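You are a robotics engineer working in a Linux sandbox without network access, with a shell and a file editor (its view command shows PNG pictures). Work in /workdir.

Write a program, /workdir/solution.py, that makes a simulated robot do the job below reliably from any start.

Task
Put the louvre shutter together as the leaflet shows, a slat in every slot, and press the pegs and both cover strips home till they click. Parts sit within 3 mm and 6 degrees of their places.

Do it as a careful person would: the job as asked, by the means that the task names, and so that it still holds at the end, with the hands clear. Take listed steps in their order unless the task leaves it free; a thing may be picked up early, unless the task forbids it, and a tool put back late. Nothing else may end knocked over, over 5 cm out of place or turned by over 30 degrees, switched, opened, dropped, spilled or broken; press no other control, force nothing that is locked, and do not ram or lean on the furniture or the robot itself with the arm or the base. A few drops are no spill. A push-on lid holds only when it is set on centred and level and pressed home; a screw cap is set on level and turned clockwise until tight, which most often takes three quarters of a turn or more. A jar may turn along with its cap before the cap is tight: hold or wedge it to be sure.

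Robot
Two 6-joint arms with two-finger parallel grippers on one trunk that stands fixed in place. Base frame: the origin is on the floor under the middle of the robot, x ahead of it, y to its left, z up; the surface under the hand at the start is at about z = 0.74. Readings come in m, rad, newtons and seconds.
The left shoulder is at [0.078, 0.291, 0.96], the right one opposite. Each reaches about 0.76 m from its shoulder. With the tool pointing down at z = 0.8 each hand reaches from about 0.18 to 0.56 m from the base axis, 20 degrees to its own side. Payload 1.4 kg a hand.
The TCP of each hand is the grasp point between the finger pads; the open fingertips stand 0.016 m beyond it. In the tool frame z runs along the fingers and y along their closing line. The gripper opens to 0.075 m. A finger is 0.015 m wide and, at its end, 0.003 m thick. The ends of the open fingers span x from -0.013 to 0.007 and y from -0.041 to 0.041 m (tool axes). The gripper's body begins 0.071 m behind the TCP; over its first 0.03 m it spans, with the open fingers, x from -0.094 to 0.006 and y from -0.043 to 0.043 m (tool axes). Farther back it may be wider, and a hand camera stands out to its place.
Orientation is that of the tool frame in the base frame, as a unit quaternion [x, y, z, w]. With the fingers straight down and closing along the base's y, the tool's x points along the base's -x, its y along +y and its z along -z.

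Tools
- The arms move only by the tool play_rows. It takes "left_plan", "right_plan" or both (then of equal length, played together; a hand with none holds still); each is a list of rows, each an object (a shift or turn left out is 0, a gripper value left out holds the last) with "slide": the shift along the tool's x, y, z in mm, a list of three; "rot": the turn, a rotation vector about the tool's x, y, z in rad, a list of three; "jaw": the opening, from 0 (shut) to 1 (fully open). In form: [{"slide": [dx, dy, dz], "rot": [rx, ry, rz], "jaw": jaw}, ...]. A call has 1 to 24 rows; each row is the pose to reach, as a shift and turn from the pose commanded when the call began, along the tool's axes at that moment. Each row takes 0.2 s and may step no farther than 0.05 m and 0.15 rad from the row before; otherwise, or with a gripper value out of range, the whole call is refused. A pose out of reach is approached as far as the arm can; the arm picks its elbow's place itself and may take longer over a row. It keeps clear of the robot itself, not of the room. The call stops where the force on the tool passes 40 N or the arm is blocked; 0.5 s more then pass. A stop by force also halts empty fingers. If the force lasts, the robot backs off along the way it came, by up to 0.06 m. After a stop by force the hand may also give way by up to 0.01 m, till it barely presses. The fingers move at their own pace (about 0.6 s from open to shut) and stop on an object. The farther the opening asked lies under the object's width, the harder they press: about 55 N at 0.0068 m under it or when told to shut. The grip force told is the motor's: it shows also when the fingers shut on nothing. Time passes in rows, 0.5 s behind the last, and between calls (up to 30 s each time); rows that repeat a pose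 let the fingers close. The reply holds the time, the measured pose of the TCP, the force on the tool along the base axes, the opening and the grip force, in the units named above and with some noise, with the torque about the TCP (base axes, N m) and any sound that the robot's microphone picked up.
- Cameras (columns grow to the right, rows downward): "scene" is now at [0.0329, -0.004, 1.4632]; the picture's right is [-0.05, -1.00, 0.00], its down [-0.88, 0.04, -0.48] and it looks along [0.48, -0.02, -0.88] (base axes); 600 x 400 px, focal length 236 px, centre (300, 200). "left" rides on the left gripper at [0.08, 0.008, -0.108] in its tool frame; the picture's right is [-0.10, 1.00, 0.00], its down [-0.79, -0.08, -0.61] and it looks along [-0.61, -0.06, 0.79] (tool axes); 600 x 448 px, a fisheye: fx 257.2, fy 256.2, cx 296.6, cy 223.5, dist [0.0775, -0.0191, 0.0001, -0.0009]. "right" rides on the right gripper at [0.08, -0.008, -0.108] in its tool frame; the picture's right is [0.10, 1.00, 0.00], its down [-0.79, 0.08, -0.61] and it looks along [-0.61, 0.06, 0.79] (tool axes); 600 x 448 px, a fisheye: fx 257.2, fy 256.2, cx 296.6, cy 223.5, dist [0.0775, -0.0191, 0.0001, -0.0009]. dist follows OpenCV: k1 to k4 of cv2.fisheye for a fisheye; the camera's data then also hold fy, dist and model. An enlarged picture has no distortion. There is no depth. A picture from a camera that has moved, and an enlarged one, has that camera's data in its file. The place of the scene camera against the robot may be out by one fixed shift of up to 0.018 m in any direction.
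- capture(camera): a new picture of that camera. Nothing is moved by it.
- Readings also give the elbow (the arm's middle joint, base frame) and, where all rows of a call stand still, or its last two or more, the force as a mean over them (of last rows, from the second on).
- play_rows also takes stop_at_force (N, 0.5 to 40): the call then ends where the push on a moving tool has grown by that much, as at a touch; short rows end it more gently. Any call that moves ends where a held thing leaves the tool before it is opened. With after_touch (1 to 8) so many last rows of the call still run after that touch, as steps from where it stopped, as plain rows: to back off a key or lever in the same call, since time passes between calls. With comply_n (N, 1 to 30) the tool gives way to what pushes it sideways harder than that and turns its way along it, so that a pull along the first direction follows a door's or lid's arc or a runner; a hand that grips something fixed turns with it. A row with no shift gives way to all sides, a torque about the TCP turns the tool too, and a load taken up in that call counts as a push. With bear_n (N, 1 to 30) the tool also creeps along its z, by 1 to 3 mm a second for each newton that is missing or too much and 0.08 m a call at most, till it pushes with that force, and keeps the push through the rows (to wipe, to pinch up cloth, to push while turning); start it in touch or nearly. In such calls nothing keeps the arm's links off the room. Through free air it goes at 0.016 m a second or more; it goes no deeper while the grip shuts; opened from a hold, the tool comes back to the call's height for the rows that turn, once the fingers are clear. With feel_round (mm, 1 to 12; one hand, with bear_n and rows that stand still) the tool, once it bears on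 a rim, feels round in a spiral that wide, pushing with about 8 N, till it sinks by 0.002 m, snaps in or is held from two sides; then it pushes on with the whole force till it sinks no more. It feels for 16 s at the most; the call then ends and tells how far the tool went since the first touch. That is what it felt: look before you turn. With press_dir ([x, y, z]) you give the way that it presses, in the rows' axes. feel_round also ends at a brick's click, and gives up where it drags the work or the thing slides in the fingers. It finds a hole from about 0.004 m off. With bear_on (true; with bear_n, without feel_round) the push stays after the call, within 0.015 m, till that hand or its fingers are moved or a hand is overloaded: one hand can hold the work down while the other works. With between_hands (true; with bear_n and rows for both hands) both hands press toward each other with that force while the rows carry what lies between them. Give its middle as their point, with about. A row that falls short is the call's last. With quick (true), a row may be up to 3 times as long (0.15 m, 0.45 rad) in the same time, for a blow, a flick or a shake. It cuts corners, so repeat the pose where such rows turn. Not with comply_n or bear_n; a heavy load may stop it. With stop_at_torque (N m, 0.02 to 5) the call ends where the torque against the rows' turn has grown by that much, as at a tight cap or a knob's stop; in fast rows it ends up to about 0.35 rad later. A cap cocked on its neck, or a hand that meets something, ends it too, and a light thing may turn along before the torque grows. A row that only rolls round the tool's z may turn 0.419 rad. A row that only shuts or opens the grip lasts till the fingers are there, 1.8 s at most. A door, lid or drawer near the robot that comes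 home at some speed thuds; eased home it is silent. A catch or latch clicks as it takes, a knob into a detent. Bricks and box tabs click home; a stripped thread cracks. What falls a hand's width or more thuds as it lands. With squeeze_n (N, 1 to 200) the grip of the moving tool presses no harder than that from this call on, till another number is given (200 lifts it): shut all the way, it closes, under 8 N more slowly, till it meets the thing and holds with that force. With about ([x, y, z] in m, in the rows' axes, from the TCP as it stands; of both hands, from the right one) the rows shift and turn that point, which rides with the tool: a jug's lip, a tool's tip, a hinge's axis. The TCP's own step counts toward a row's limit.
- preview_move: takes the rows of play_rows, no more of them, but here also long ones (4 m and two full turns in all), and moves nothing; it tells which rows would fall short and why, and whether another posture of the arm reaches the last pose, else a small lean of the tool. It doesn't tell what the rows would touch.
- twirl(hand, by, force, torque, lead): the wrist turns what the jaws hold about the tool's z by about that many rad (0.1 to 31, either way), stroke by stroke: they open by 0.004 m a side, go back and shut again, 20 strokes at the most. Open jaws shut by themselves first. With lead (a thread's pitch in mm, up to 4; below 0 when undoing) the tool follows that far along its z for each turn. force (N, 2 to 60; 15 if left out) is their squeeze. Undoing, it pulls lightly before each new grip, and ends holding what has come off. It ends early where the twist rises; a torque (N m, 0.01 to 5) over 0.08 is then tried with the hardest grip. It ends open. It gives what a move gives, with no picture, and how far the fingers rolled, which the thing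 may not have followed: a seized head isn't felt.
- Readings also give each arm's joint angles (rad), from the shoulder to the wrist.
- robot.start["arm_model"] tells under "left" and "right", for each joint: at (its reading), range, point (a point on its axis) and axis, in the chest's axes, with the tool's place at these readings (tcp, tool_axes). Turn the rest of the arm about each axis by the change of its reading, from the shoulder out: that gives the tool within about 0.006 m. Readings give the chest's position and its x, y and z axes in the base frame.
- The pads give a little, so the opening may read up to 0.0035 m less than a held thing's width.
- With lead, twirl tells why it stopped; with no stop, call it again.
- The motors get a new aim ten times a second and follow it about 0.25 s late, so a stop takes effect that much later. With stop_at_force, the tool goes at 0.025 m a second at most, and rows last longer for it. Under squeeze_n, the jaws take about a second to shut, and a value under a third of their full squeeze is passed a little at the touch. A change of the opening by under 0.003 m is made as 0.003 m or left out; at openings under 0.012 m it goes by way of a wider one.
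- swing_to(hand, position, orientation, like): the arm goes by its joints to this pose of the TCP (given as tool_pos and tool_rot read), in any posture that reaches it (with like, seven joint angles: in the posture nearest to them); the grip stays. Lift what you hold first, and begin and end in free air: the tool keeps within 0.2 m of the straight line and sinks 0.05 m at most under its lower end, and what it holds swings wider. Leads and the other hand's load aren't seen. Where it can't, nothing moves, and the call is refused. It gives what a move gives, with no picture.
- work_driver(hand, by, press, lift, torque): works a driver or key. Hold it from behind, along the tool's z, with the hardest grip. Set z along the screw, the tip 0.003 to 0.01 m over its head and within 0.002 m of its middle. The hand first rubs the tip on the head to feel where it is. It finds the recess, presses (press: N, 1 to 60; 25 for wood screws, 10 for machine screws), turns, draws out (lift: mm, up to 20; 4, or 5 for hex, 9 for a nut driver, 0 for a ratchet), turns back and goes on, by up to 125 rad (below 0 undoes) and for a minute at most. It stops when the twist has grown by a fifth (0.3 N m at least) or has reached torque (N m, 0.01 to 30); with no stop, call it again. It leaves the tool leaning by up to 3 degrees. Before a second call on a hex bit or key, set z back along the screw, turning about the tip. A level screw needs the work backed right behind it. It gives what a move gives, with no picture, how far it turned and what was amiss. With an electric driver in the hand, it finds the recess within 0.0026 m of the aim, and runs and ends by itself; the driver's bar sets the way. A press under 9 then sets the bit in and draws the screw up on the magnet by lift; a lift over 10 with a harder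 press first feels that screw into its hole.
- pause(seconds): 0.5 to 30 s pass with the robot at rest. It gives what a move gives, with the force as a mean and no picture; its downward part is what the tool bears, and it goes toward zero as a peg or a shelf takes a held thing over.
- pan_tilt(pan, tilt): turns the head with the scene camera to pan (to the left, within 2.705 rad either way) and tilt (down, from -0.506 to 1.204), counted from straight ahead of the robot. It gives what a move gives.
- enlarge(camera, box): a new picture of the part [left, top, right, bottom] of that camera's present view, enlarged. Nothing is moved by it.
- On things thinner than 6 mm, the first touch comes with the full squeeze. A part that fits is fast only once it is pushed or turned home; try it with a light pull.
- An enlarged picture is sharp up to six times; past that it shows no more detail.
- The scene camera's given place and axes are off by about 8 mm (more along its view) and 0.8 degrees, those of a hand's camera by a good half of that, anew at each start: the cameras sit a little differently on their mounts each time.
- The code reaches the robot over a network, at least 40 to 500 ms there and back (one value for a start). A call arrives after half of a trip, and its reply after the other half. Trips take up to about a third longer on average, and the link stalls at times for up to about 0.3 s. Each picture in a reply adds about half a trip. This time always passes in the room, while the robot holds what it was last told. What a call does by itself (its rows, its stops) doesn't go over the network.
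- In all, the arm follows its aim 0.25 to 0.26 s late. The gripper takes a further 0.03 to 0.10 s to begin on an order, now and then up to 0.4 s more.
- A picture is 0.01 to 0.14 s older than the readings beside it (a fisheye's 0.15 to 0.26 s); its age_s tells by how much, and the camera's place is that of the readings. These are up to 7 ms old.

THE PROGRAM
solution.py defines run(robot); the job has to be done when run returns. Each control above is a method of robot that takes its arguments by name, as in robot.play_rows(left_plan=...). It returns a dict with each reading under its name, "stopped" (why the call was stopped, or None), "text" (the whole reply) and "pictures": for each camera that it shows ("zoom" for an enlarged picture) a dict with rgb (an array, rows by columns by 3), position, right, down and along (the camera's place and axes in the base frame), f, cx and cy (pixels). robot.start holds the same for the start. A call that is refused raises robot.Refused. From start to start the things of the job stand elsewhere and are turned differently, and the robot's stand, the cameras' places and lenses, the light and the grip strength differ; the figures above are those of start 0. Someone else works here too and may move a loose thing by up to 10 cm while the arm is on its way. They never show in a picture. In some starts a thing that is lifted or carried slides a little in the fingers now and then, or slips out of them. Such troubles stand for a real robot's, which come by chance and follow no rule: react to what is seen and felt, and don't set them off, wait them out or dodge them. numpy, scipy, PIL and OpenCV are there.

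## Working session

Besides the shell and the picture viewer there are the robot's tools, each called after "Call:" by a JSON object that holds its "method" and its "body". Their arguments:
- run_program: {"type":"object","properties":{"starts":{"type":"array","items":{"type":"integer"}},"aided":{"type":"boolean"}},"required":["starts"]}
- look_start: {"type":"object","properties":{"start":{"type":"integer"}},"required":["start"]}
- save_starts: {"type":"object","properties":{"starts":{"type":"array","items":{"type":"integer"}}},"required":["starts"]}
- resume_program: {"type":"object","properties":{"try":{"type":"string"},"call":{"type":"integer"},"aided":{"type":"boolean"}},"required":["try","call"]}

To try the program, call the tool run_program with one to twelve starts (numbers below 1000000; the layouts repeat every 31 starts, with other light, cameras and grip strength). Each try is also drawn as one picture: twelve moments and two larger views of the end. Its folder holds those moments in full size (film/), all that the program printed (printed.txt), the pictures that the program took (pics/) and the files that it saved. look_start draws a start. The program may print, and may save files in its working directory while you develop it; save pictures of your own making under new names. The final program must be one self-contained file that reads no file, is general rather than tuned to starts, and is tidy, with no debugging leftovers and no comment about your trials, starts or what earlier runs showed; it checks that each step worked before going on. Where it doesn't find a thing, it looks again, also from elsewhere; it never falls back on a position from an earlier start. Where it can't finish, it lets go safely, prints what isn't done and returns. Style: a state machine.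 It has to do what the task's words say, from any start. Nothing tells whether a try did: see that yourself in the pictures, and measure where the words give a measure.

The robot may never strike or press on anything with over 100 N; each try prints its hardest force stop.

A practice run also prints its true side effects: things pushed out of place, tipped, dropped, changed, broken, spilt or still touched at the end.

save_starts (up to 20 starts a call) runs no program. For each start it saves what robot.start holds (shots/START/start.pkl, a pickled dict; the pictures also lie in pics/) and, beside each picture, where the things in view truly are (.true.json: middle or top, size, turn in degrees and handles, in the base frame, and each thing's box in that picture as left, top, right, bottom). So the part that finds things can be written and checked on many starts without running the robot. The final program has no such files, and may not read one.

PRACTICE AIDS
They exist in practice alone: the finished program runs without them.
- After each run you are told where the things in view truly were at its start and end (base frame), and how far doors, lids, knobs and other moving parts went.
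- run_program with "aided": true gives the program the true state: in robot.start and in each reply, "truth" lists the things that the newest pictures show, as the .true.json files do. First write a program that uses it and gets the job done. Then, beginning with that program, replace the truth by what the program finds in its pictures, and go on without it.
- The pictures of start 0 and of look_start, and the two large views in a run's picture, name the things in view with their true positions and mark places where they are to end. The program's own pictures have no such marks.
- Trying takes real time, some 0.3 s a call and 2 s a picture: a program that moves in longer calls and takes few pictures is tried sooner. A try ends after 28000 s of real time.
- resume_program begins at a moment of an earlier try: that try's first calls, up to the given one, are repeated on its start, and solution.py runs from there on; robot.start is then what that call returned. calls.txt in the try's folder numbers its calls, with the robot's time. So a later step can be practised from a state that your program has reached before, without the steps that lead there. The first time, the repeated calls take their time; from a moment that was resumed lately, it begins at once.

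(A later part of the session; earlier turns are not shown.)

```bash
cd /workdir; cat src/h_plan.py | head -c 29500
```

```text
# ---------------------------------------------------------------- planning

TRUNK = [(shift(0.03, 0, 0.818), np.array([0.14, 0.38, 0.048]))] + [
    (shift(0.06, 0.3 * side, 0.9), np.array([0.065, 0.065, 0.05])) for side in (-1, 1)]
LOW_THINGS = TABLE + 50 * MM
UNFINISHED = 100
LYING = {'peg': turn(y=np.pi / 2), 'slat': turn(x=np.pi / 2)}
SHUT, ALL_ROUND = 0.0, np.arange(16) * np.pi / 8


def lattice(xs, ys, yaws):
    return np.array([flat(x, y, BAR_Z, yaw) for x, y, yaw in itertools.product(xs, ys, yaws)])


def spread(poses, points):
    """Points (P, 3) placed by many poses (N, 4, 4)."""
    return points @ poses[:, :3, :3].transpose(0, 2, 1) + poses[:, None, :3, 3]


def raised(q, rise, fold=0.0):
    """Joint angles with the upper arm swung back, the elbow folded, and the tool's lean kept."""
    higher = q + rise * np.array([0, -1, fold, 1 - fold, 0, 0])
    return np.clip(higher, np.minimum(q, JOINT_MIN + 0.08), np.maximum(q, JOINT_MAX - 0.08))


# A hand takes a part with a grasp, and uses a skill to bring it to a target pose, which may be that of a seat.
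Move = collections.namedtuple('Move', 'cost skill hand part grasp target seat', defaults=[None])


def dearer(move, cost):
    return move._replace(cost=move.cost + cost)


def cheapest(moves):
    return min((move for move in moves if move and np.isfinite(move.cost)), key=lambda move: move.cost, default=None)


class Planner:
    """Rates poses by the room that the joints and the hand have there, and chooses moves by that.

    A layout maps parts to their poses. The margin is room that is asked for beyond the usual.
    """

    def __init__(self, cell, bench):
        self.cell, self.kit, self.bench, self.margin = cell, cell.kit, bench, 0.0
        self.buffers = lattice(np.arange(bench.front + 0.02, 0.62, 0.025), np.arange(-0.5, 0.2, 0.025),
                               np.arange(24) * np.pi / 12)

    def leniently(self, plan, *arguments, margins=(0, -4 * MM, -8 * MM)):
        """What a planning method finds with the widest of some margins."""
        for self.margin in margins:
            found = plan(*arguments)
            if found:
                break
        print('MARGIN', mm(self.margin), bool(found)) if self.margin != margins[0] else None  #dbg
        self.margin = 0.0
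        return found

    def gaps(self, points, layout, avoid=None):
        """How far points are from everything on and round the bench, and from some spheres."""
        at, z = cells(points), points[..., 2]
        gap = np.minimum(np.hypot(self.bench.to_low[at], np.maximum(z - LOW_THINGS, 0)), self.bench.to_tall[at])
        gap = np.minimum(gap, z - TABLE)
        for T, half in TRUNK + [(T, part.shape.half) for part, T in layout.items()]:
            gap = np.minimum(gap, box_distance(points, T, half))
        if avoid is not None:
            gap = np.minimum(gap, (norm(points[..., None, :] - avoid[0]) - avoid[1]).min(-1))
        return gap

    def clearance(self, hand, T, q, opening, layout, touched=(), avoid=None):
        """The least gap round an arm at N poses; its fingers may be at the touched parts, and on what bears a stray."""
        centres, radii = hand.spheres(T, q, opening)
        body = radii > 2 * MM
        centres[:, ~body, 2] += 3 * MM * any(part.astray for part in touched)
        gap = self.gaps(centres, {part: U for part, U in layout.items() if part not in touched}, avoid)
        gap -= radii + self.margin * body
        for part in set(touched) & set(layout):
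            gap[:, body] = np.minimum(gap[:, body], box_distance(centres[:, body], layout[part], part.shape.half)
                                      - radii[body] + 4 * MM)
        return gap.min(-1)

    def route(self, hand, goal):
        """The lowest way through joint angles to a goal that keeps clear of everything."""
        start, layout, part = hand.arm.q, self.kit.layout(hand.held), hand.held
        avoid, best = self.cell.other(hand).bulk(), []
        for rise, fold in ((0, 0), (0.15, 0), (0.3, 0.3), (0.5, 0.6), (0.7, 1.2)):
            stops = [raised(start, rise, fold), raised(goal, rise, fold), goal][0 if rise else 2:]
            q = np.vstack([np.linspace(a, b, 12) for a, b in zip([start] + stops, stops)])
            T = np.array([hand.arm.pose_at(angles) for angles in q])
            gap = self.clearance(hand, T, q, hand.width, layout, avoid=avoid)
            if part:
                gap = np.minimum(gap, self.gaps(spread(T @ part.T, part.shape.hull()), layout, avoid).min(-1))
            ends = np.minimum(norm(T[:, :3, 3] - T[0, :3, 3]) / 4 + min(gap[0], 0),
                              norm(T[:, :3, 3] - T[-1, :3, 3]) / 4 + min(gap[-1], 0))
            best.append(((gap - np.minimum(ends, 28 * MM)).min(), stops))
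            if best[-1][0] >= 0:
                break
        print('route', np.round([b[0] for b in best], 3)) if best[-1][0] < 0 else None  #dbg
        return max(best, key=lambda route: route[0])[1]

    def rate(self, hand, T, away, least, layout=None, opening=SHUT, **more):
        """The cost of tool poses (..., 4, 4), each with a second pose that the tool also has to reach."""
        q, least = hand.arm.rough_joints(T), least + 4 * self.margin
        room = np.minimum(leeway(q), leeway(hand.arm.rough_joints(away)) + 0.03)
        cost = np.where(room > least, 0.15 / np.maximum(room, least), np.inf)
        fine = np.isfinite(cost)
        if layout is not None and fine.any():
            gap = self.clearance(hand, T[fine], q[fine], np.broadcast_to(opening, fine.shape)[fine], layout, **more)
            cost[fine] += np.where(gap > 0, 3 * MM / (np.abs(gap) + 2 * MM), np.inf)
        return cost

    def taking(self, hand, part, T, layout=None):
        """Costs (..., turns, grasps) of taking a part at poses (..., 4, 4)."""
        grasps = part.grasps
        tools = T[..., None, None, :, :] @ grasps.turns[:, None] @ grasps.taken
        return grasps.cost + self.rate(hand, tools, shift(z=30 * MM) @ tools, 0.1, layout, grasps.opening,
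                                       touched=[part])

    def placing(self, hand, part, T, seat=None, layout=None, held=None):
        """Costs (..., turns, grasps) of bringing a part to poses (..., 4, 4) on the bench or in a seat."""
        grasps, free = part.grasps, seat is None or not seat.depth
        held = grasps.held if held is None else held
        tools = (T if free else T @ seat.outside(grasps.short))[..., None, None, :, :] @ grasps.turns[:, None] @ held
        away = shift(z=30 * MM) @ T if free else T @ seat.outside(seat.depth + 10 * MM)
        away = away[..., None, None, :, :] @ grasps.turns[:, None] @ held
        touched = [] if part.bulky else [p for p in layout or () if p.seat]
        opening = 2 * part.shape.half[np.abs(held[:, :3, 1]).argmax(1)] + 12 * MM
        cost = self.rate(hand, tools, away, 0.11 if free else 0.13, layout, opening, touched=touched + [part])
        if seat in self.kit.frame_seats[1:3]:
            ready = seat.local @ seat.outside(seat.depth) @ grasps.turns[:, None] @ held
            cost += 1.5 * (1 - hand.would_see(ready, seat.mouths))
        return cost

    def transfer(self, part, layout, target, seat=None):
        """The best move of a part to a pose, if there is one."""
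        rest, moves = {p: T for p, T in layout.items() if p is not part}, []
        if part in self.kit.bars and self.crowding(part, target, seat, rest):
            return None
        for hand in self.cell.hands:
            first = self.taking(hand, part, layout[part], layout)
            if np.isinf(first).all():
                continue
            last = self.placing(hand, part, target, seat, rest)
            costs = first + last.min(0) + part.mistrust(hand)
            grasp, end = part.grasps.pick(costs), part.grasps.turns[last[:, costs.min(0).argmin()].argmin()]
            move = Move(costs.min(), 'insert' if seat and seat.depth else 'lay', hand, part, grasp, target @ end, seat)
            if seat in self.kit.frame_seats[1:] and np.isfinite(move.cost):
                bulks = [hand.bulk(target @ seat.outside(out) @ end @ grasp.held) for out in (0, seat.depth)]
                move = dearer(move, min(self.bracing(self.cell.other(hand), seat, rest, bulks)[0], 4) - 1)
            moves.append(move)
        return cheapest(moves)

    def going_on(self, hand, layout, site, seat):
        """The move that brings a held part to a seat just as it is held, if there is one."""
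        part, target = hand.held, site @ self.kit.planned(seat)
        costs = self.placing(hand, part, target, seat, layout, inv(part.T)[None])[:, 0]
        return cheapest([Move(costs.min(), 'insert', hand, part, None, target @ part.grasps.turns[costs.argmin()], seat)])

    def fingering(self, hand, T, spots, costs, layout, avoid=None, watched=None, yaws=ALL_ROUND):
        """The cost and the pose of shut fingers on the best of some spots (N, 4, 4) of a part at pose T."""
        leans = np.array([0, -0.25, -0.5, -0.65, 0.2])
        local = spots[:, None, None] @ [[turn(z=yaw) @ tip_grasp(0, 0, pitch) for pitch in leans] for yaw in yaws]
        cost = self.rate(hand, T @ local, shift(z=30 * MM) @ T @ local, 0.11, layout,
                         touched=[part for part in layout if part.seat], avoid=avoid)
        cost += costs[:, None, None] + 3 * leans ** 2
        if watched is not None:
            cost += 0.6 * (1 - hand.would_see(local, watched))
        return cost.min(), local.reshape(-1, 4, 4)[cost.argmin()]

    def bracing(self, hand, seat, layout, bulks):
        """Where a hand can hold the first stile down while the other, with those bulks, fills a seat."""
        xs = np.array([-115, -85, -55, -25, 0, 25, 55, 85, 115]) * MM
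        toward = np.sign(seat.local[0, 3])
        xs = xs[xs * toward > -60 * MM]
        avoid = np.vstack([bulk[0] for bulk in bulks]), np.concatenate([bulk[1] for bulk in bulks])
        return self.fingering(hand, layout[seat.host], np.array([shift(x, 5 * MM, 16 * MM) for x in xs]),
                              (6 if toward else 12) * np.abs(xs - 0.05 * toward), layout, avoid, seat.mouths)

    def tamping(self, part, x):
        """The move in which shut fingers press on a part, at some place along it."""
        spot, moves = shift(x, 0, part.shape.half[2]), []
        for hand in self.cell.hands:
            cost, local = self.fingering(hand, part.world(), spot[None], np.zeros(1), self.kit.layout(),
                                         yaws=(0, np.pi) if part.name == 'slat' else ALL_ROUND)
            moves.append(Move(cost, 'tamp', hand, part, Grasp(None, local, None, SHUT, 0), None, part.seat))
        return cheapest(moves)

    def squaring(self):
        """The move in which a hand takes a stile by one of its pegs, to slide it along."""
        layout, moves = self.kit.layout(), []
        for hand, seat in itertools.product(self.cell.hands, self.kit.peg_seats):
            if seat.part:
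                costs = self.taking(hand, seat.part, layout[seat.part], layout)
                moves.append(Move(costs.min(), 'square', hand, seat.part, seat.part.grasps.pick(costs), None, seat))
        return cheapest(moves)

    def dragging(self, site):
        """The move in which a hand takes the frame by its first stile, to slide it to a site."""
        stile, layout, moves = self.kit.stiles[0], self.kit.layout(), []
        moved = {part: site @ inv(layout[stile]) @ T if part.seat else T for part, T in layout.items()}
        for hand in self.cell.hands:
            costs = self.taking(hand, stile, layout[stile], layout) + self.taking(hand, stile, site, moved)
            costs[:, stile.grasps.roll != 0] = np.inf
            moves.append(Move(costs.min(), 'drag', hand, stile, stile.grasps.pick(costs), site))
        return cheapest(moves)

    def crowding(self, part, target, seat, layout):
        """The loose bars that lie where a bar is to go, or in its way there."""
        poses = [target, target @ seat.outside(seat.depth + 8 * MM)] if seat else [target]
        points = spread(np.array(poses), part.shape.rim())
        return [p for p in self.kit.bars if p in layout and not p.seat
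                and box_distance(points, layout[p], p.shape.half).min() < 8 * MM]

    def floor_room(self, points, layout):
        """How far flat things, given as points (N, P, 3), are from all else and from the bench's edge."""
        gap = self.bench.room[cells(points)].min(-1)
        for part, T in layout.items():
            near = gap > 0
            gap[near] = np.minimum(gap[near], box_distance(points[near], T, part.shape.half).min(-1))
        return gap

    def set_aside(self, part, layout, site, far):
        """The best move of a bar to a free spot from which it can later be brought to its seat."""
        seat = next(seat for seat in self.kit.frame_seats if part in self.kit.suiting(seat) and not seat.part)
        rest = {p: T for p, T in layout.items() if p is not part}
        points = spread(self.buffers, part.shape.rim())
        room = np.min([self.floor_room(points, rest), self.lane_room(points, far),
                       box_distance(points, site @ FRAME_BOX[0], FRAME_BOX[1]).min(-1)], 0)
        spots, room = self.buffers[room > 14 * MM], room[room > 14 * MM]
        if seat is self.kit.frame_seats[-1] and all(rail.seat for rail in self.kit.rails):
            on_rails = [site @ shift(0, y * MM, 32 * MM) for y in (-55, -80, -105)]
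            spots, room = np.concatenate([spots, on_rails]), np.r_[room, [14 * MM] * 3]
        there = onward = np.inf
        for hand in self.cell.hands:
            first = self.taking(hand, part, layout[part], layout).min(0)
            last = self.placing(hand, part, site @ seat.local, seat).min(0)
            there = np.minimum(there, self.spot_costs(hand, part, spots, part.grasps.held, first))
            onward = np.minimum(onward, self.spot_costs(hand, part, spots, part.grasps.taken, last + part.grasps.cost))
        cost, moves = there + np.minimum(onward, 12) + 0.015 / room, []
        for k in np.argsort(cost)[:8]:
            move = self.transfer(part, layout, spots[k]) if np.isfinite(cost[k]) else None
            moves.append(move and dearer(move, min(onward[k], 12) + 0.015 / room[k]))
        return cheapest(moves)

    def spot_costs(self, hand, part, spots, tools, costs):
        """For many spots, the cost of the best of the few cheapest grasps, by reach alone."""
        few = np.argsort(costs + np.abs(part.grasps.roll))[:60]
        poses = spots[:, None, None] @ part.grasps.turns[:, None] @ tools[few]
        return (self.rate(hand, poses, shift(z=30 * MM) @ poses, 0.13) + costs[few]).min((1, 2))

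    def delivery(self, layout, site, seat, parts=None):
        target = site @ self.kit.planned(seat)
        return cheapest([self.transfer(part, layout, target, seat) for part in parts or self.kit.suiting(seat)
                         if part in layout and not part.seat])

    def laying_back(self, hand):
        """The pose, where it came from or near there, at which a hand can lay down what it holds."""
        part, (stand, T) = hand.held, hand.held.origin
        origin, layout = stand.world() @ T if stand else T, self.kit.layout(part)
        if part not in self.kit.bars:
            return origin
        spots = np.concatenate([[origin], self.buffers])
        spots = spots[self.floor_room(spread(spots, part.shape.rim()), layout) > 6 * MM]
        moved = apart(spots, origin)
        near = np.argsort(moved)[:500]
        costs = self.placing(hand, part, spots[near], None, layout, inv(part.T)[None])[..., 0] + 20 * moved[near, None]
        if not np.isfinite(costs).any():
            return origin
        spot, end = np.unravel_index(costs.argmin(), costs.shape)
        return spots[near[spot]] @ part.grasps.turns[end]

    def is_far(self, bar, T):
        """Whether no hand can take a bar without rolling it far over."""
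        easy = np.abs(bar.grasps.roll) < 0.3
        return min((self.taking(hand, bar, T) - bar.grasps.cost)[:, easy].min() for hand in self.cell.hands) > 1.35

    def far_bars(self, layout):
        """The loose bars that are far, with their poses turned so that y points away from the robot."""
        return {bar: layout[bar] @ turn(z=np.pi * (layout[bar][0, 1] < 0)) for bar in self.kit.bars
                if bar in layout and not bar.seat and self.is_far(bar, layout[bar])}

    def lane_room(self, points, far):
        """How far flat things, given as points (N, P, 3), are from the lanes along which far bars are drawn in."""
        return np.min([np.ones(len(points))] + [
            box_distance(points, T @ shift(y=-0.06), bar.shape.half + (0, 0.06, 0)).min(-1) for bar, T in far.items()], 0)

    def raking(self, bar, T, layout, slant):
        """The move in which the back of a finger draws a far bar toward the robot, as far as there is room."""
        stops = np.array([T @ shift(slant * way, -way) for way in np.arange(12) * 10 * MM])
        room = self.floor_room(spread(stops, bar.shape.rim()), {p: U for p, U in layout.items() if p is not bar})
        room[0], near = 1, next((k for k, U in enumerate(stops) if not self.is_far(bar, U)), len(stops))
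        stops = stops[np.minimum.accumulate(room) > 16 * MM][:near + 4]
        ways = np.array(list(itertools.product((0.55, 0.7, 0.85, 1.0, 1.1), (0, -0.2, 0.2), (0, np.pi))))
        local = np.array([shift(0, 18 * MM, 16 * MM) @ turn(x=roll) @ shift(y=4 * MM) @ turn(z=flip) @ DOWN
                          @ turn(y=pitch) for roll, pitch, flip in ways])
        moves = []
        for hand in self.cell.hands:
            costs = 2 * ways[:, 0] + 3 * ways[:, 1] ** 2 + np.maximum.accumulate([
                self.rate(hand, U @ local, shift(z=30 * MM) @ U @ local, 0.1, {**layout, bar: U}, touched=[bar])
                for U in stops])
            for k in range(3, len(stops)):
                grasp = Grasp(None, inv(layout[bar]) @ T @ local[costs[k].argmin()], None, SHUT, 0)
                moves.append(Move(costs[k].min() + 0.4 * (near + 3 - k) + abs(slant), 'rake', hand, bar, grasp,
                                  stops[k] @ inv(T) @ layout[bar]))
        return cheapest(moves)

    def step_forward(self, layout, site, seat):
        """Far bars are drawn in as soon as may be, as the frame could come to lie in their way."""
        rakes = [self.raking(bar, T, layout, slant) for bar, T in self.far_bars(layout).items()
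                 for slant in (0, -0.25, 0.25)]
        return cheapest(rakes) or self.delivery(layout, site, seat)

    def bar_move(self, layout, site, seat):
        """The move that fills a seat of the frame, or else one that clears the way or brings a bar nearer."""
        move = self.step_forward(layout, site, seat)
        if move and (move.cost < 6 or not move.seat):
            return move
        loose, far = [part for part in self.kit.bars if part in layout and not part.seat], self.far_bars(layout)
        wanted = [part for part in loose if part in self.kit.suiting(seat)]
        crowd = self.crowding(self.kit.suiting(seat)[0], site @ seat.local, seat, layout)
        rims = {part: apply(layout[part], part.shape.rim()) for part in loose if part not in wanted + list(far)}
        in_lanes = [part for part, rim in rims.items() if self.lane_room(rim[None], far) < 10 * MM]
        inside = [part for part, rim in rims.items()
                  if box_distance(rim, site @ FRAME_BOX[0], FRAME_BOX[1]).min() < 10 * MM]
        groups = [wanted] if move else [[p for p in crowd if [p] != wanted], wanted, in_lanes or inside, loose]
        for group, progress in zip(groups, (not move, False, True, False)):
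            options = []
            for option in filter(None, (self.set_aside(part, layout, site, far) for part in group)):
                after = self.step_forward({**layout, option.part: option.target}, site, seat)
                if (after and (not move or option.cost + 1 < move.cost)) or progress:
                    options.append(option)
            if options:
                return cheapest(options)
        return move

    def drawing(self, layout, slats):
        """Slides the rack nearer if the last of its slats is out of reach, and back once that is needless."""
        T = layout[self.kit.rack]
        way = -T[:3, 1] * np.sign(T[0, 1])

        def reach(distance):
            return min(self.taking(hand, slats[-1], shift(*distance * way) @ layout[slats[-1]]).min()
                       for hand in self.cell.hands)

        if reach(0) > 1.65:
            distance = next((d for d in np.arange(25, 200, 10) * MM if reach(d - 10 * MM) < 1.1), 0)
        else:
            distance = -self.kit.drawn * (self.kit.drawn > 25 * MM and reach(-self.kit.drawn) < 1.3)
        moves = []
        for hand, slat in itertools.product(self.cell.hands, slats if distance else ()):
            target = shift(*distance * way) @ layout[slat]
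            costs = self.taking(hand, slat, layout[slat], layout) + self.taking(hand, slat, target)
            moves.append(Move(costs.min(), 'draw', hand, slat, slat.grasps.pick(costs), target))
        return cheapest(moves)

    def slat_move(self, layout, site, seat):
        """The slats are taken from the rack's far end, so that the near ones are left to slide it by."""
        slats = sorted(set(self.kit.carried_by(self.kit.rack)) & set(layout), key=lambda slat: layout[slat][0, 3])
        moves = (self.delivery(layout, site, seat, [slat]) for slat in reversed(slats))
        return slats and self.drawing(layout, slats) or next(filter(None, moves), None)

    def stray_move(self, part, layout, site, seat):
        """The move that brings a part that has gone astray to a seat, or else to where it lies better."""
        move = self.delivery(layout, site, seat, [part])
        if move or part.name == 'strip':
            return move
        rest, lying = {p: T for p, T in layout.items() if p is not part}, LYING[part.name]
        spots = self.buffers[::5] @ shift(z=TABLE + part.shape.half[1] - BAR_Z) @ lying
        spots = spots[self.floor_room(spread(spots, block(part.shape.half)), rest) > 30 * MM]
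        there = onward = np.inf
        for hand in self.cell.hands:
            first = self.taking(hand, part, layout[part], layout).min(0)
            last = self.placing(hand, part, site @ self.kit.planned(seat), seat, rest).min(0)
            level = part.grasps.turns[(lying @ part.grasps.turns)[:, 2, :3] @ part.grasps.held[-1, :3, 2] < -0.8]
            tools = spots[:, None, None] @ level[:, None] @ part.grasps.held
            reach = self.rate(hand, tools, shift(z=30 * MM) @ tools, 0.13).min(1)
            there, onward = np.minimum(there, (reach + first).min(1)), np.minimum(onward, (reach + last).min(1))
        for k in np.argsort(there + onward)[:12]:
            if np.isfinite(there + onward)[k] and self.delivery({**rest, part: spots[k]}, site, seat, [part]):
                move = move or self.transfer(part, layout, spots[k])
        return move

    def next_move(self, layout, site, seat):
        """What has gone astray is taken first, as it may lie in the way."""
        moves = (self.stray_move(part, layout, site, seat) for part in self.kit.suiting(seat)
                 if part.astray and part in layout)
        choose = {'stile': self.bar_move, 'rail': self.bar_move, 'slat': self.slat_move}.get(seat.name, self.delivery)
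        return next(filter(None, moves), None) or choose(layout, site, seat)

    def lookout(self, point):
        """The move that lets an empty hand look at a point from above, if need be from farther back."""
        backs, moves = np.arange(4) * 40 * MM, []
        spots = np.array([shift(-back, 0, 80 * MM) for back in backs])
        for hand in (hand for hand in self.cell.hands if not hand.held):
            cost, local = self.fingering(hand, shift(*point), spots, 20 * backs, self.kit.layout(),
                                         watched=block(np.array([70, 70, 0]) * MM))
            moves.append(Move(cost, 'look', hand, None, None, shift(*point) @ local))
        return cheapest(moves)

    def rehearse(self, layout, site):
        """The cost of building the shutter at a site."""
        layout, cost = dict(layout), 0.0
        seats = [seat for seat in self.kit.seats if seat not in self.kit.slat_seats[1:-1]]
        for _ in range(len(seats) + 8):
            choose = self.bar_move if seats and seats[0] in self.kit.frame_seats else self.delivery
            move = seats and choose(layout, site, seats[0])
            if not move:
                break
            layout[move.part], cost = move.target, cost + move.cost + 0.5
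            if move.seat:
                seats.pop(0).fill(move.part)
        for seat in self.kit.seats:
            if seat.part:
                seat.vacate()
        return cost + (UNFINISHED + 5 * len(seats) if seats else 0)

    def site_costs(self, sites, layout):
        """By reach alone, the cost of the outermost seats of each kind at many sites."""
        total = np.zeros(len(sites))
        for number in (16, 8, 18, 17, 4, 5, 6, 7, 0, 1, 2, 3):
            seat, fine = self.kit.seats[number], np.isfinite(total)
            part, cost = self.kit.suiting(seat)[0], np.full(fine.sum(), np.inf)
            for hand in self.cell.hands:
                first = part.grasps.cost
                if part not in self.kit.bars:
                    first = np.min([self.taking(hand, p, layout[p]).min(0) for p in self.kit.suiting(seat)], 0)
                few = np.isfinite(first) & ((part.grasps.roll == 0) | (part not in self.kit.bars))
                if few.any():
                    last = self.placing(hand, part, sites[fine] @ self.kit.planned(seat), seat,
                                        held=part.grasps.held[few])
                    cost = np.minimum(cost, (last + first[few]).min((1, 2)))
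            total[fine] += cost
        return total

    def best_site(self, layout, step):
        """The cost and the pose of the first stile at which the whole shutter is easiest to build."""
        sites = lattice(np.arange(self.bench.front + 0.09, 0.6, step), np.arange(-0.3, 0.2, step),
                        np.arange(0, 2 * np.pi, 11 * step)) @ shift(y=STILE_Y)
        area = np.array([(x, y, 0) for x in np.linspace(-155, 155, 12) for y in np.linspace(-200, 18, 9)]) * MM
        room = self.floor_room(spread(sites, area), {p: T for p, T in layout.items() if p not in self.kit.bars})
        sites, room = sites[room > 10 * MM], room[room > 10 * MM]
        cost, tried = self.site_costs(sites, layout) + 0.03 / room, [(np.inf, None)]
        while np.isfinite(cost).any() and (len(tried) < 6 or (len(tried) < 10 and min(tried)[0] > UNFINISHED)):
            k = cost.argmin()
            tried.append((cost[k] + self.rehearse(layout, sites[k]), k))
            print('site', np.round((sites[k] @ shift(y=-STILE_Y))[:2, 3], 3), round(np.degrees(yaw_of(sites[k]))), round(room[k], 3), round(cost[k], 1), round(tried[-1][0], 1))  #dbg
            cost[apart(sites, sites[k]) < 3 * step] = np.inf
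        return min(tried)[0], sites[min(tried)[1]]

    def choose_site(self):
        """The site, if there is one, and on a crowded bench the move that makes room by shifting the peg holder."""
        layout, holder = self.kit.layout(), self.kit.holder
        plans = [(*self.best_site(layout, 16 * MM), None)]
        stock = [holder] + self.kit.carried_by(holder)
        rest = {p: T for p, T in layout.items() if p not in stock}
        for way in np.array([(0, 0), (0, -35), (-25, -25), (-35, 0)])[:1 if holder.origin else None] * MM:
            moved = {p: shift(*way) @ layout[p] for p in stock}
            move = self.transfer(holder, {**rest, holder: layout[holder]}, moved[holder]) if way.any() else None
            free = move and self.floor_room(apply(moved[holder], holder.shape.rim())[None], rest) > 8 * MM
            if min(plan[0] for plan in plans) > 0.7 * UNFINISHED and (free or not way.any()):
                cost, site = self.best_site({**rest, **moved}, 10 * MM)
                plans.append((cost + 8 * way.any(), site, move))
        cost, site, move = min(plans, key=lambda plan: plan[0])
        print('SITE', [round(plan[0]) for plan in plans])  #dbg
        return (site, move) if cost < UNFINISHED or (np.isfinite(cost) and self.margin < 0) else None
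```

```bash
cd /workdir; cat src/h_plan.py | tail -c +29501; cat src/j_job.py
```

```text
# ---------------------------------------------------------------- the job

class Job:
    """The state machine: each state is a method that does its work and returns the next state."""
    MOST_SETBACKS = 7
    LOOKOUTS = [(x, y, BAR_Z + 0.05) for x in (0.55, 0.4) for y in (-0.35, 0.2, -0.08)]
    TAMPS = {'peg': [(0, PRESS)] * 5, 'slat': [(0, (1.5, 2.5, 4)), (0, (2, 4, 6)), (0, (3, 5, 7))],
             'strip': [(0, PRESS[1:4]), (0, PRESS[1:]), (40 * MM, PRESS[1:]), (-40 * MM, PRESS[1:]), (0, PRESS[1:])]}

    def __init__(self, robot):
        self.cell = Cell(robot)
        self.kit, self.hands = self.cell.kit, self.cell.hands
        self.scene = self.planner = self.worker = self.site = self.seat = self.move = None
        self.setbacks, self.detours, self.returns, self.findings = (collections.Counter() for _ in range(4))
        self.lookouts, self.reviewed = [], False

    def run(self, state):
        while state:
            try:
                state = state()
            except Exception as trouble:
                print(f'Setback: {trouble}')
                print(traceback.format_exc()) if not isinstance(trouble, Setback) else None  #dbg
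                self.setbacks[self.seat] += 1
                if self.setbacks[self.seat] > 1 and self.move and self.move.grasp and self.move.grasp.held is not None:
                    self.move.part.failures.append(self.move)
                spent = self.setbacks[self.seat] - self.MOST_SETBACKS
                state = self.recover if spent <= 0 else {1: self.give_up, 2: self.abandon}.get(spent, self.report)

    def clear_view(self):
        """Takes the arms out of the scene camera's view, the left one straight back, as a wall stands beside it."""
        left, right = self.hands
        start, rest = forward(left.side, left.aim), forward(left.side, left.rest)
        left.play([inverse(left.side, between(start, rest, share)) for share in np.linspace(0.1, 1, 10)])
        right.play([right.rest])
        self.cell.call('pan_tilt', pan=-0.08, tilt=1.0)
        self.cell.call('pause', seconds=0.5)
        return self.survey

    def survey(self):
        self.scene = Survey(self.cell)
        places = [part.last for part in self.kit.missing() if part.last is not None]
        self.lookouts = self.LOOKOUTS + [(x + ahead, y, BAR_Z + 0.01) for x, y, _ in places for ahead in (0.06, -0.05, 0)]
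        return self.chart

    def chart(self):
        """Maps the bench and, once there are bars to do it by, calibrates the hands."""
        self.planner = Planner(self.cell, self.scene.bench())
        self.worker = Worker(self.cell, self.planner)
        for hand in self.hands:
            if not hand.calibrated and sum(bar.known() for bar in self.kit.bars) > 1:
                self.worker.calibrate(hand)
                self.worker.park(hand)
        return self.search if self.kit.missing() and self.lookouts else self.prepare

    def search(self):
        """Looks for what is missing from elsewhere, with a hand's camera."""
        move = self.planner.leniently(self.planner.lookout, self.lookouts.pop())
        if move:
            self.worker.park(self.cell.other(move.hand))
            self.worker.travel(move.hand, move.hand.arm.joints_for(move.target))
            Survey(self.cell, move.hand, self.scene)
        return self.chart

    def prepare(self):
        """Chooses the site. Work goes on without a small part that has gone missing, as far as it can."""
        missing = [part for part in self.kit.missing() if part.bulky or part.found]
        if missing:
            raise Setback('not found: ' + ', '.join(part.name for part in missing))
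        if self.kit.seats[0].part:
            return self.choose
        plan = self.planner.leniently(self.planner.choose_site, margins=(6 * MM, 0, -4 * MM))
        if not plan:
            raise Setback('there is no room for the shutter')
        self.site, self.move = plan
        return self.begin if self.move else self.choose

    def choose(self):
        """Turns to the next seat. The work is looked over before the strips cover it, and at the end."""
        kit, planner = self.kit, self.planner
        self.seat = seat = next((seat for seat in kit.seats if not seat.done), None)
        hand = next((hand for hand in self.hands if hand.held), None)
        if seat and seat.part:
            return self.inspect
        if seat in (kit.seats[-2], None) and not self.reviewed and not hand:
            return self.review
        if seat is None:
            return self.report
        site = kit.stiles[0].world() if kit.seats[0].part else self.site
        drift = twist(self.site, site)
        adrift = max(norm(drift[:3]), 0.12 * abs(drift[5])) * (self.returns[seat] < 2)
        if hand:
            self.move = planner.leniently(planner.going_on, hand, kit.layout(hand.held), site, seat)
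            return self.begin
        if adrift > (12 if seat is kit.seats[1] else 18) * MM and seat in kit.seats[:9]:
            return self.bring_back
        plans = [planner.delivery] * (self.detours[seat] > 5) + [planner.next_move] * (self.detours[seat] < 12)
        self.move = next(filter(None, (planner.leniently(plan, kit.layout(), site, seat) for plan in plans)), None)
        self.detours[seat] += bool(self.move and not self.move.seat)
        return self.begin if self.move or adrift < 4 * MM else self.bring_back

    def bring_back(self):
        """Brings a frame that has wandered back to its site: a lone stile is laid anew, and more than that is slid."""
        self.returns[self.seat] += 1
        if self.seat is self.kit.seats[1]:
            self.kit.seats[0].vacate()
            return self.choose
        self.move = self.planner.leniently(self.planner.dragging, self.site)
        return self.begin if self.move else self.choose

    def begin(self):
        if not self.move:
            raise Setback(f'no hand can bring a {self.seat.name} to its place')
        self.reviewed = False
        self.worker.park(self.cell.other(self.move.hand))
        if self.move.skill in ('lay', 'insert') and not self.move.hand.held:
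            self.worker.fetch(self.move)
        return getattr(self, self.move.skill)

    def rake(self):
        self.worker.rake(self.move)
        return self.choose

    def draw(self):
        self.worker.draw(self.move)
        return self.choose

    def drag(self):
        for joint in self.kit.frame_seats[1:]:
            joint.done, joint.mends = False, 0
        self.worker.drag(self.move)
        return self.choose

    def square(self):
        self.worker.square(self.move)
        return self.choose

    def lay(self):
        move = self.move
        self.worker.lay(move.hand, move.target)
        if move.seat:
            move.seat.fill(move.part)
        return self.choose

    def insert(self):
        Fitting(self.worker, self.move).run()
        return self.choose

    def inspect(self):
        """Judges how a part sits: it is done, or a joint has to be mended, or it has to be pressed home."""
        seat, part = self.seat, self.seat.part
        gap, skew = self.kit.to_go(seat, part), self.kit.skew(seat, part)
        print('   inspect', part.name, mm(gap), mm(skew), seat.snaps, seat.presses, seat.mends)  #dbg
        if part in self.kit.bars:
            seat.done = seat.mends > 1 or (gap < 2.2 * MM and skew < 0.015)
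            return self.choose if seat.done else self.mend(seat)
        seat.done = gap < 2.5 * MM and not seat.presses if part.name == 'slat' else seat.snaps > 0
        if seat.done:
            return self.choose
        if part.name == 'peg' and gap > STUCK['peg'] and seat.mends <= seat.presses:
            return self.mend(self.kit.frame_seats[-1])
        return self.press_home()

    def mend(self, joint):
        """Plans to take a bar where it sits and push it home once more."""
        self.seat.mends += 1
        self.move = self.planner.leniently(self.planner.transfer, joint.part, self.kit.layout(),
                                           self.kit.seat_pose(joint), joint)
        return self.begin if self.move else self.choose

    def press_home(self):
        tamps = self.TAMPS[self.seat.name]
        x, _ = tamps[min(self.seat.presses, len(tamps) - 1)]
        self.move = self.planner.leniently(self.planner.tamping, self.seat.part, x)
        return self.begin

    def tamp(self):
        """A part that stays far out has missed its seat, and one that the fingers do not meet is not there."""
        seat, tamps = self.seat, self.TAMPS[self.seat.name]
        proud = self.worker.tamp(self.move, tamps[min(seat.presses, len(tamps) - 1)][1])
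        seat.presses += 1
        there = proud > SUNK
        home = proud < 2.5 * MM if seat.name == 'slat' else proud < 1.3 * MM and seat.presses >= len(tamps)
        seat.done = (home and there) or seat.snaps > 0
        if seat.done or (there and seat.presses < len(tamps) and (proud < STUCK[seat.name] or seat.name == 'peg')):
            return self.choose
        if seat.name == 'strip' and proud > STUCK['strip'] and self.findings[seat] < 3:
            self.findings[seat] += 1
            seat.part.stray()
            seat.vacate()
            return self.choose
        self.kit.lose(seat.part)
        raise Setback(f'the {seat.name} does not go home')

    def review(self):
        """Looks the shutter over with the hands away; a frame that is askew and slats that stand out are seen to."""
        kit = self.kit
        for hand in self.hands:
            self.worker.park(hand)
        kit.shove()
        for seat in (seat for seat in kit.slat_seats if seat.part):
            seat.part.doubt(np.array([0, 0, 2, 0, 20, 0]) * MM)
        SEEN.clear()  #dbg
        seen = self.cell.see_all(self.cell.frame_view(), [seat.part for seat in kit.seats if seat.part])
        print(NCALL[0], 'REVIEW', *SEEN, 'racking', mm(kit.racking()), 'to go', *(mm(kit.to_go(p.seat, p)) for p in seen))  #dbg
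        self.worker.check_frame(seen)
        if abs(kit.racking()) > 1.7 * MM and self.findings['askew'] < 5:
            self.findings['askew'] += 1
            self.move = self.planner.leniently(self.planner.squaring)
            if self.move:
                return self.begin
        for seat in (seat for seat in kit.slat_seats if seat.part and self.findings[seat] < 2):
            if seen[seat.part] is False or kit.to_go(seat, seat.part) > 2.5 * MM:
                seat.done, seat.presses = False, 1
                self.findings[seat] += 1
        self.reviewed = True
        return self.choose

    def free_hands(self, lay_all):
        """What has entered its seat is left there; a held bar, or on request any held part, is laid back."""
        for hand in self.hands:
            if hand.held and hand.held.seat:
                hand.relax()
        for hand in sorted(self.hands, key=lambda hand: bool(hand.held)):
            part = hand.held
            if part and part.seat:
                proud = self.kit.to_go(part.seat, part)
                self.worker.release(hand, part.seat.host, part.world(), SHOVED)
                self.kit.settle(part.seat, proud)
            elif part and not hand.holds():
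                hand.held = None
                self.kit.lose(part)
                on_drop(self, hand, part)  #dbg
            self.worker.withdraw(hand)
        for hand in sorted(self.hands, key=lambda hand: bool(hand.held)):
            if hand.held and (hand.held.bulky or lay_all):
                self.worker.lay(hand, self.planner.laying_back(hand))
            self.worker.park(hand)

    def recover(self):
        if self.worker:
            self.free_hands(lay_all=False)
        return self.survey

    def give_up(self):
        if self.worker:
            self.free_hands(lay_all=True)
        return self.report

    def abandon(self):
        for hand in self.hands:
            if hand.held:
                self.worker.set_down(hand)
        return self.report

    def report(self):
        left = collections.Counter(seat.name for seat in self.kit.seats if not seat.done)
        if left:
            print('Not done: ' + ', '.join(f'{count} x {name}' for name, count in left.items()))
        else:
            print('The shutter is together.' if self.reviewed else 'Not done: the last check of the shutter')


def run(robot):
    job = Job(robot)
    job.run(job.clear_view)
```

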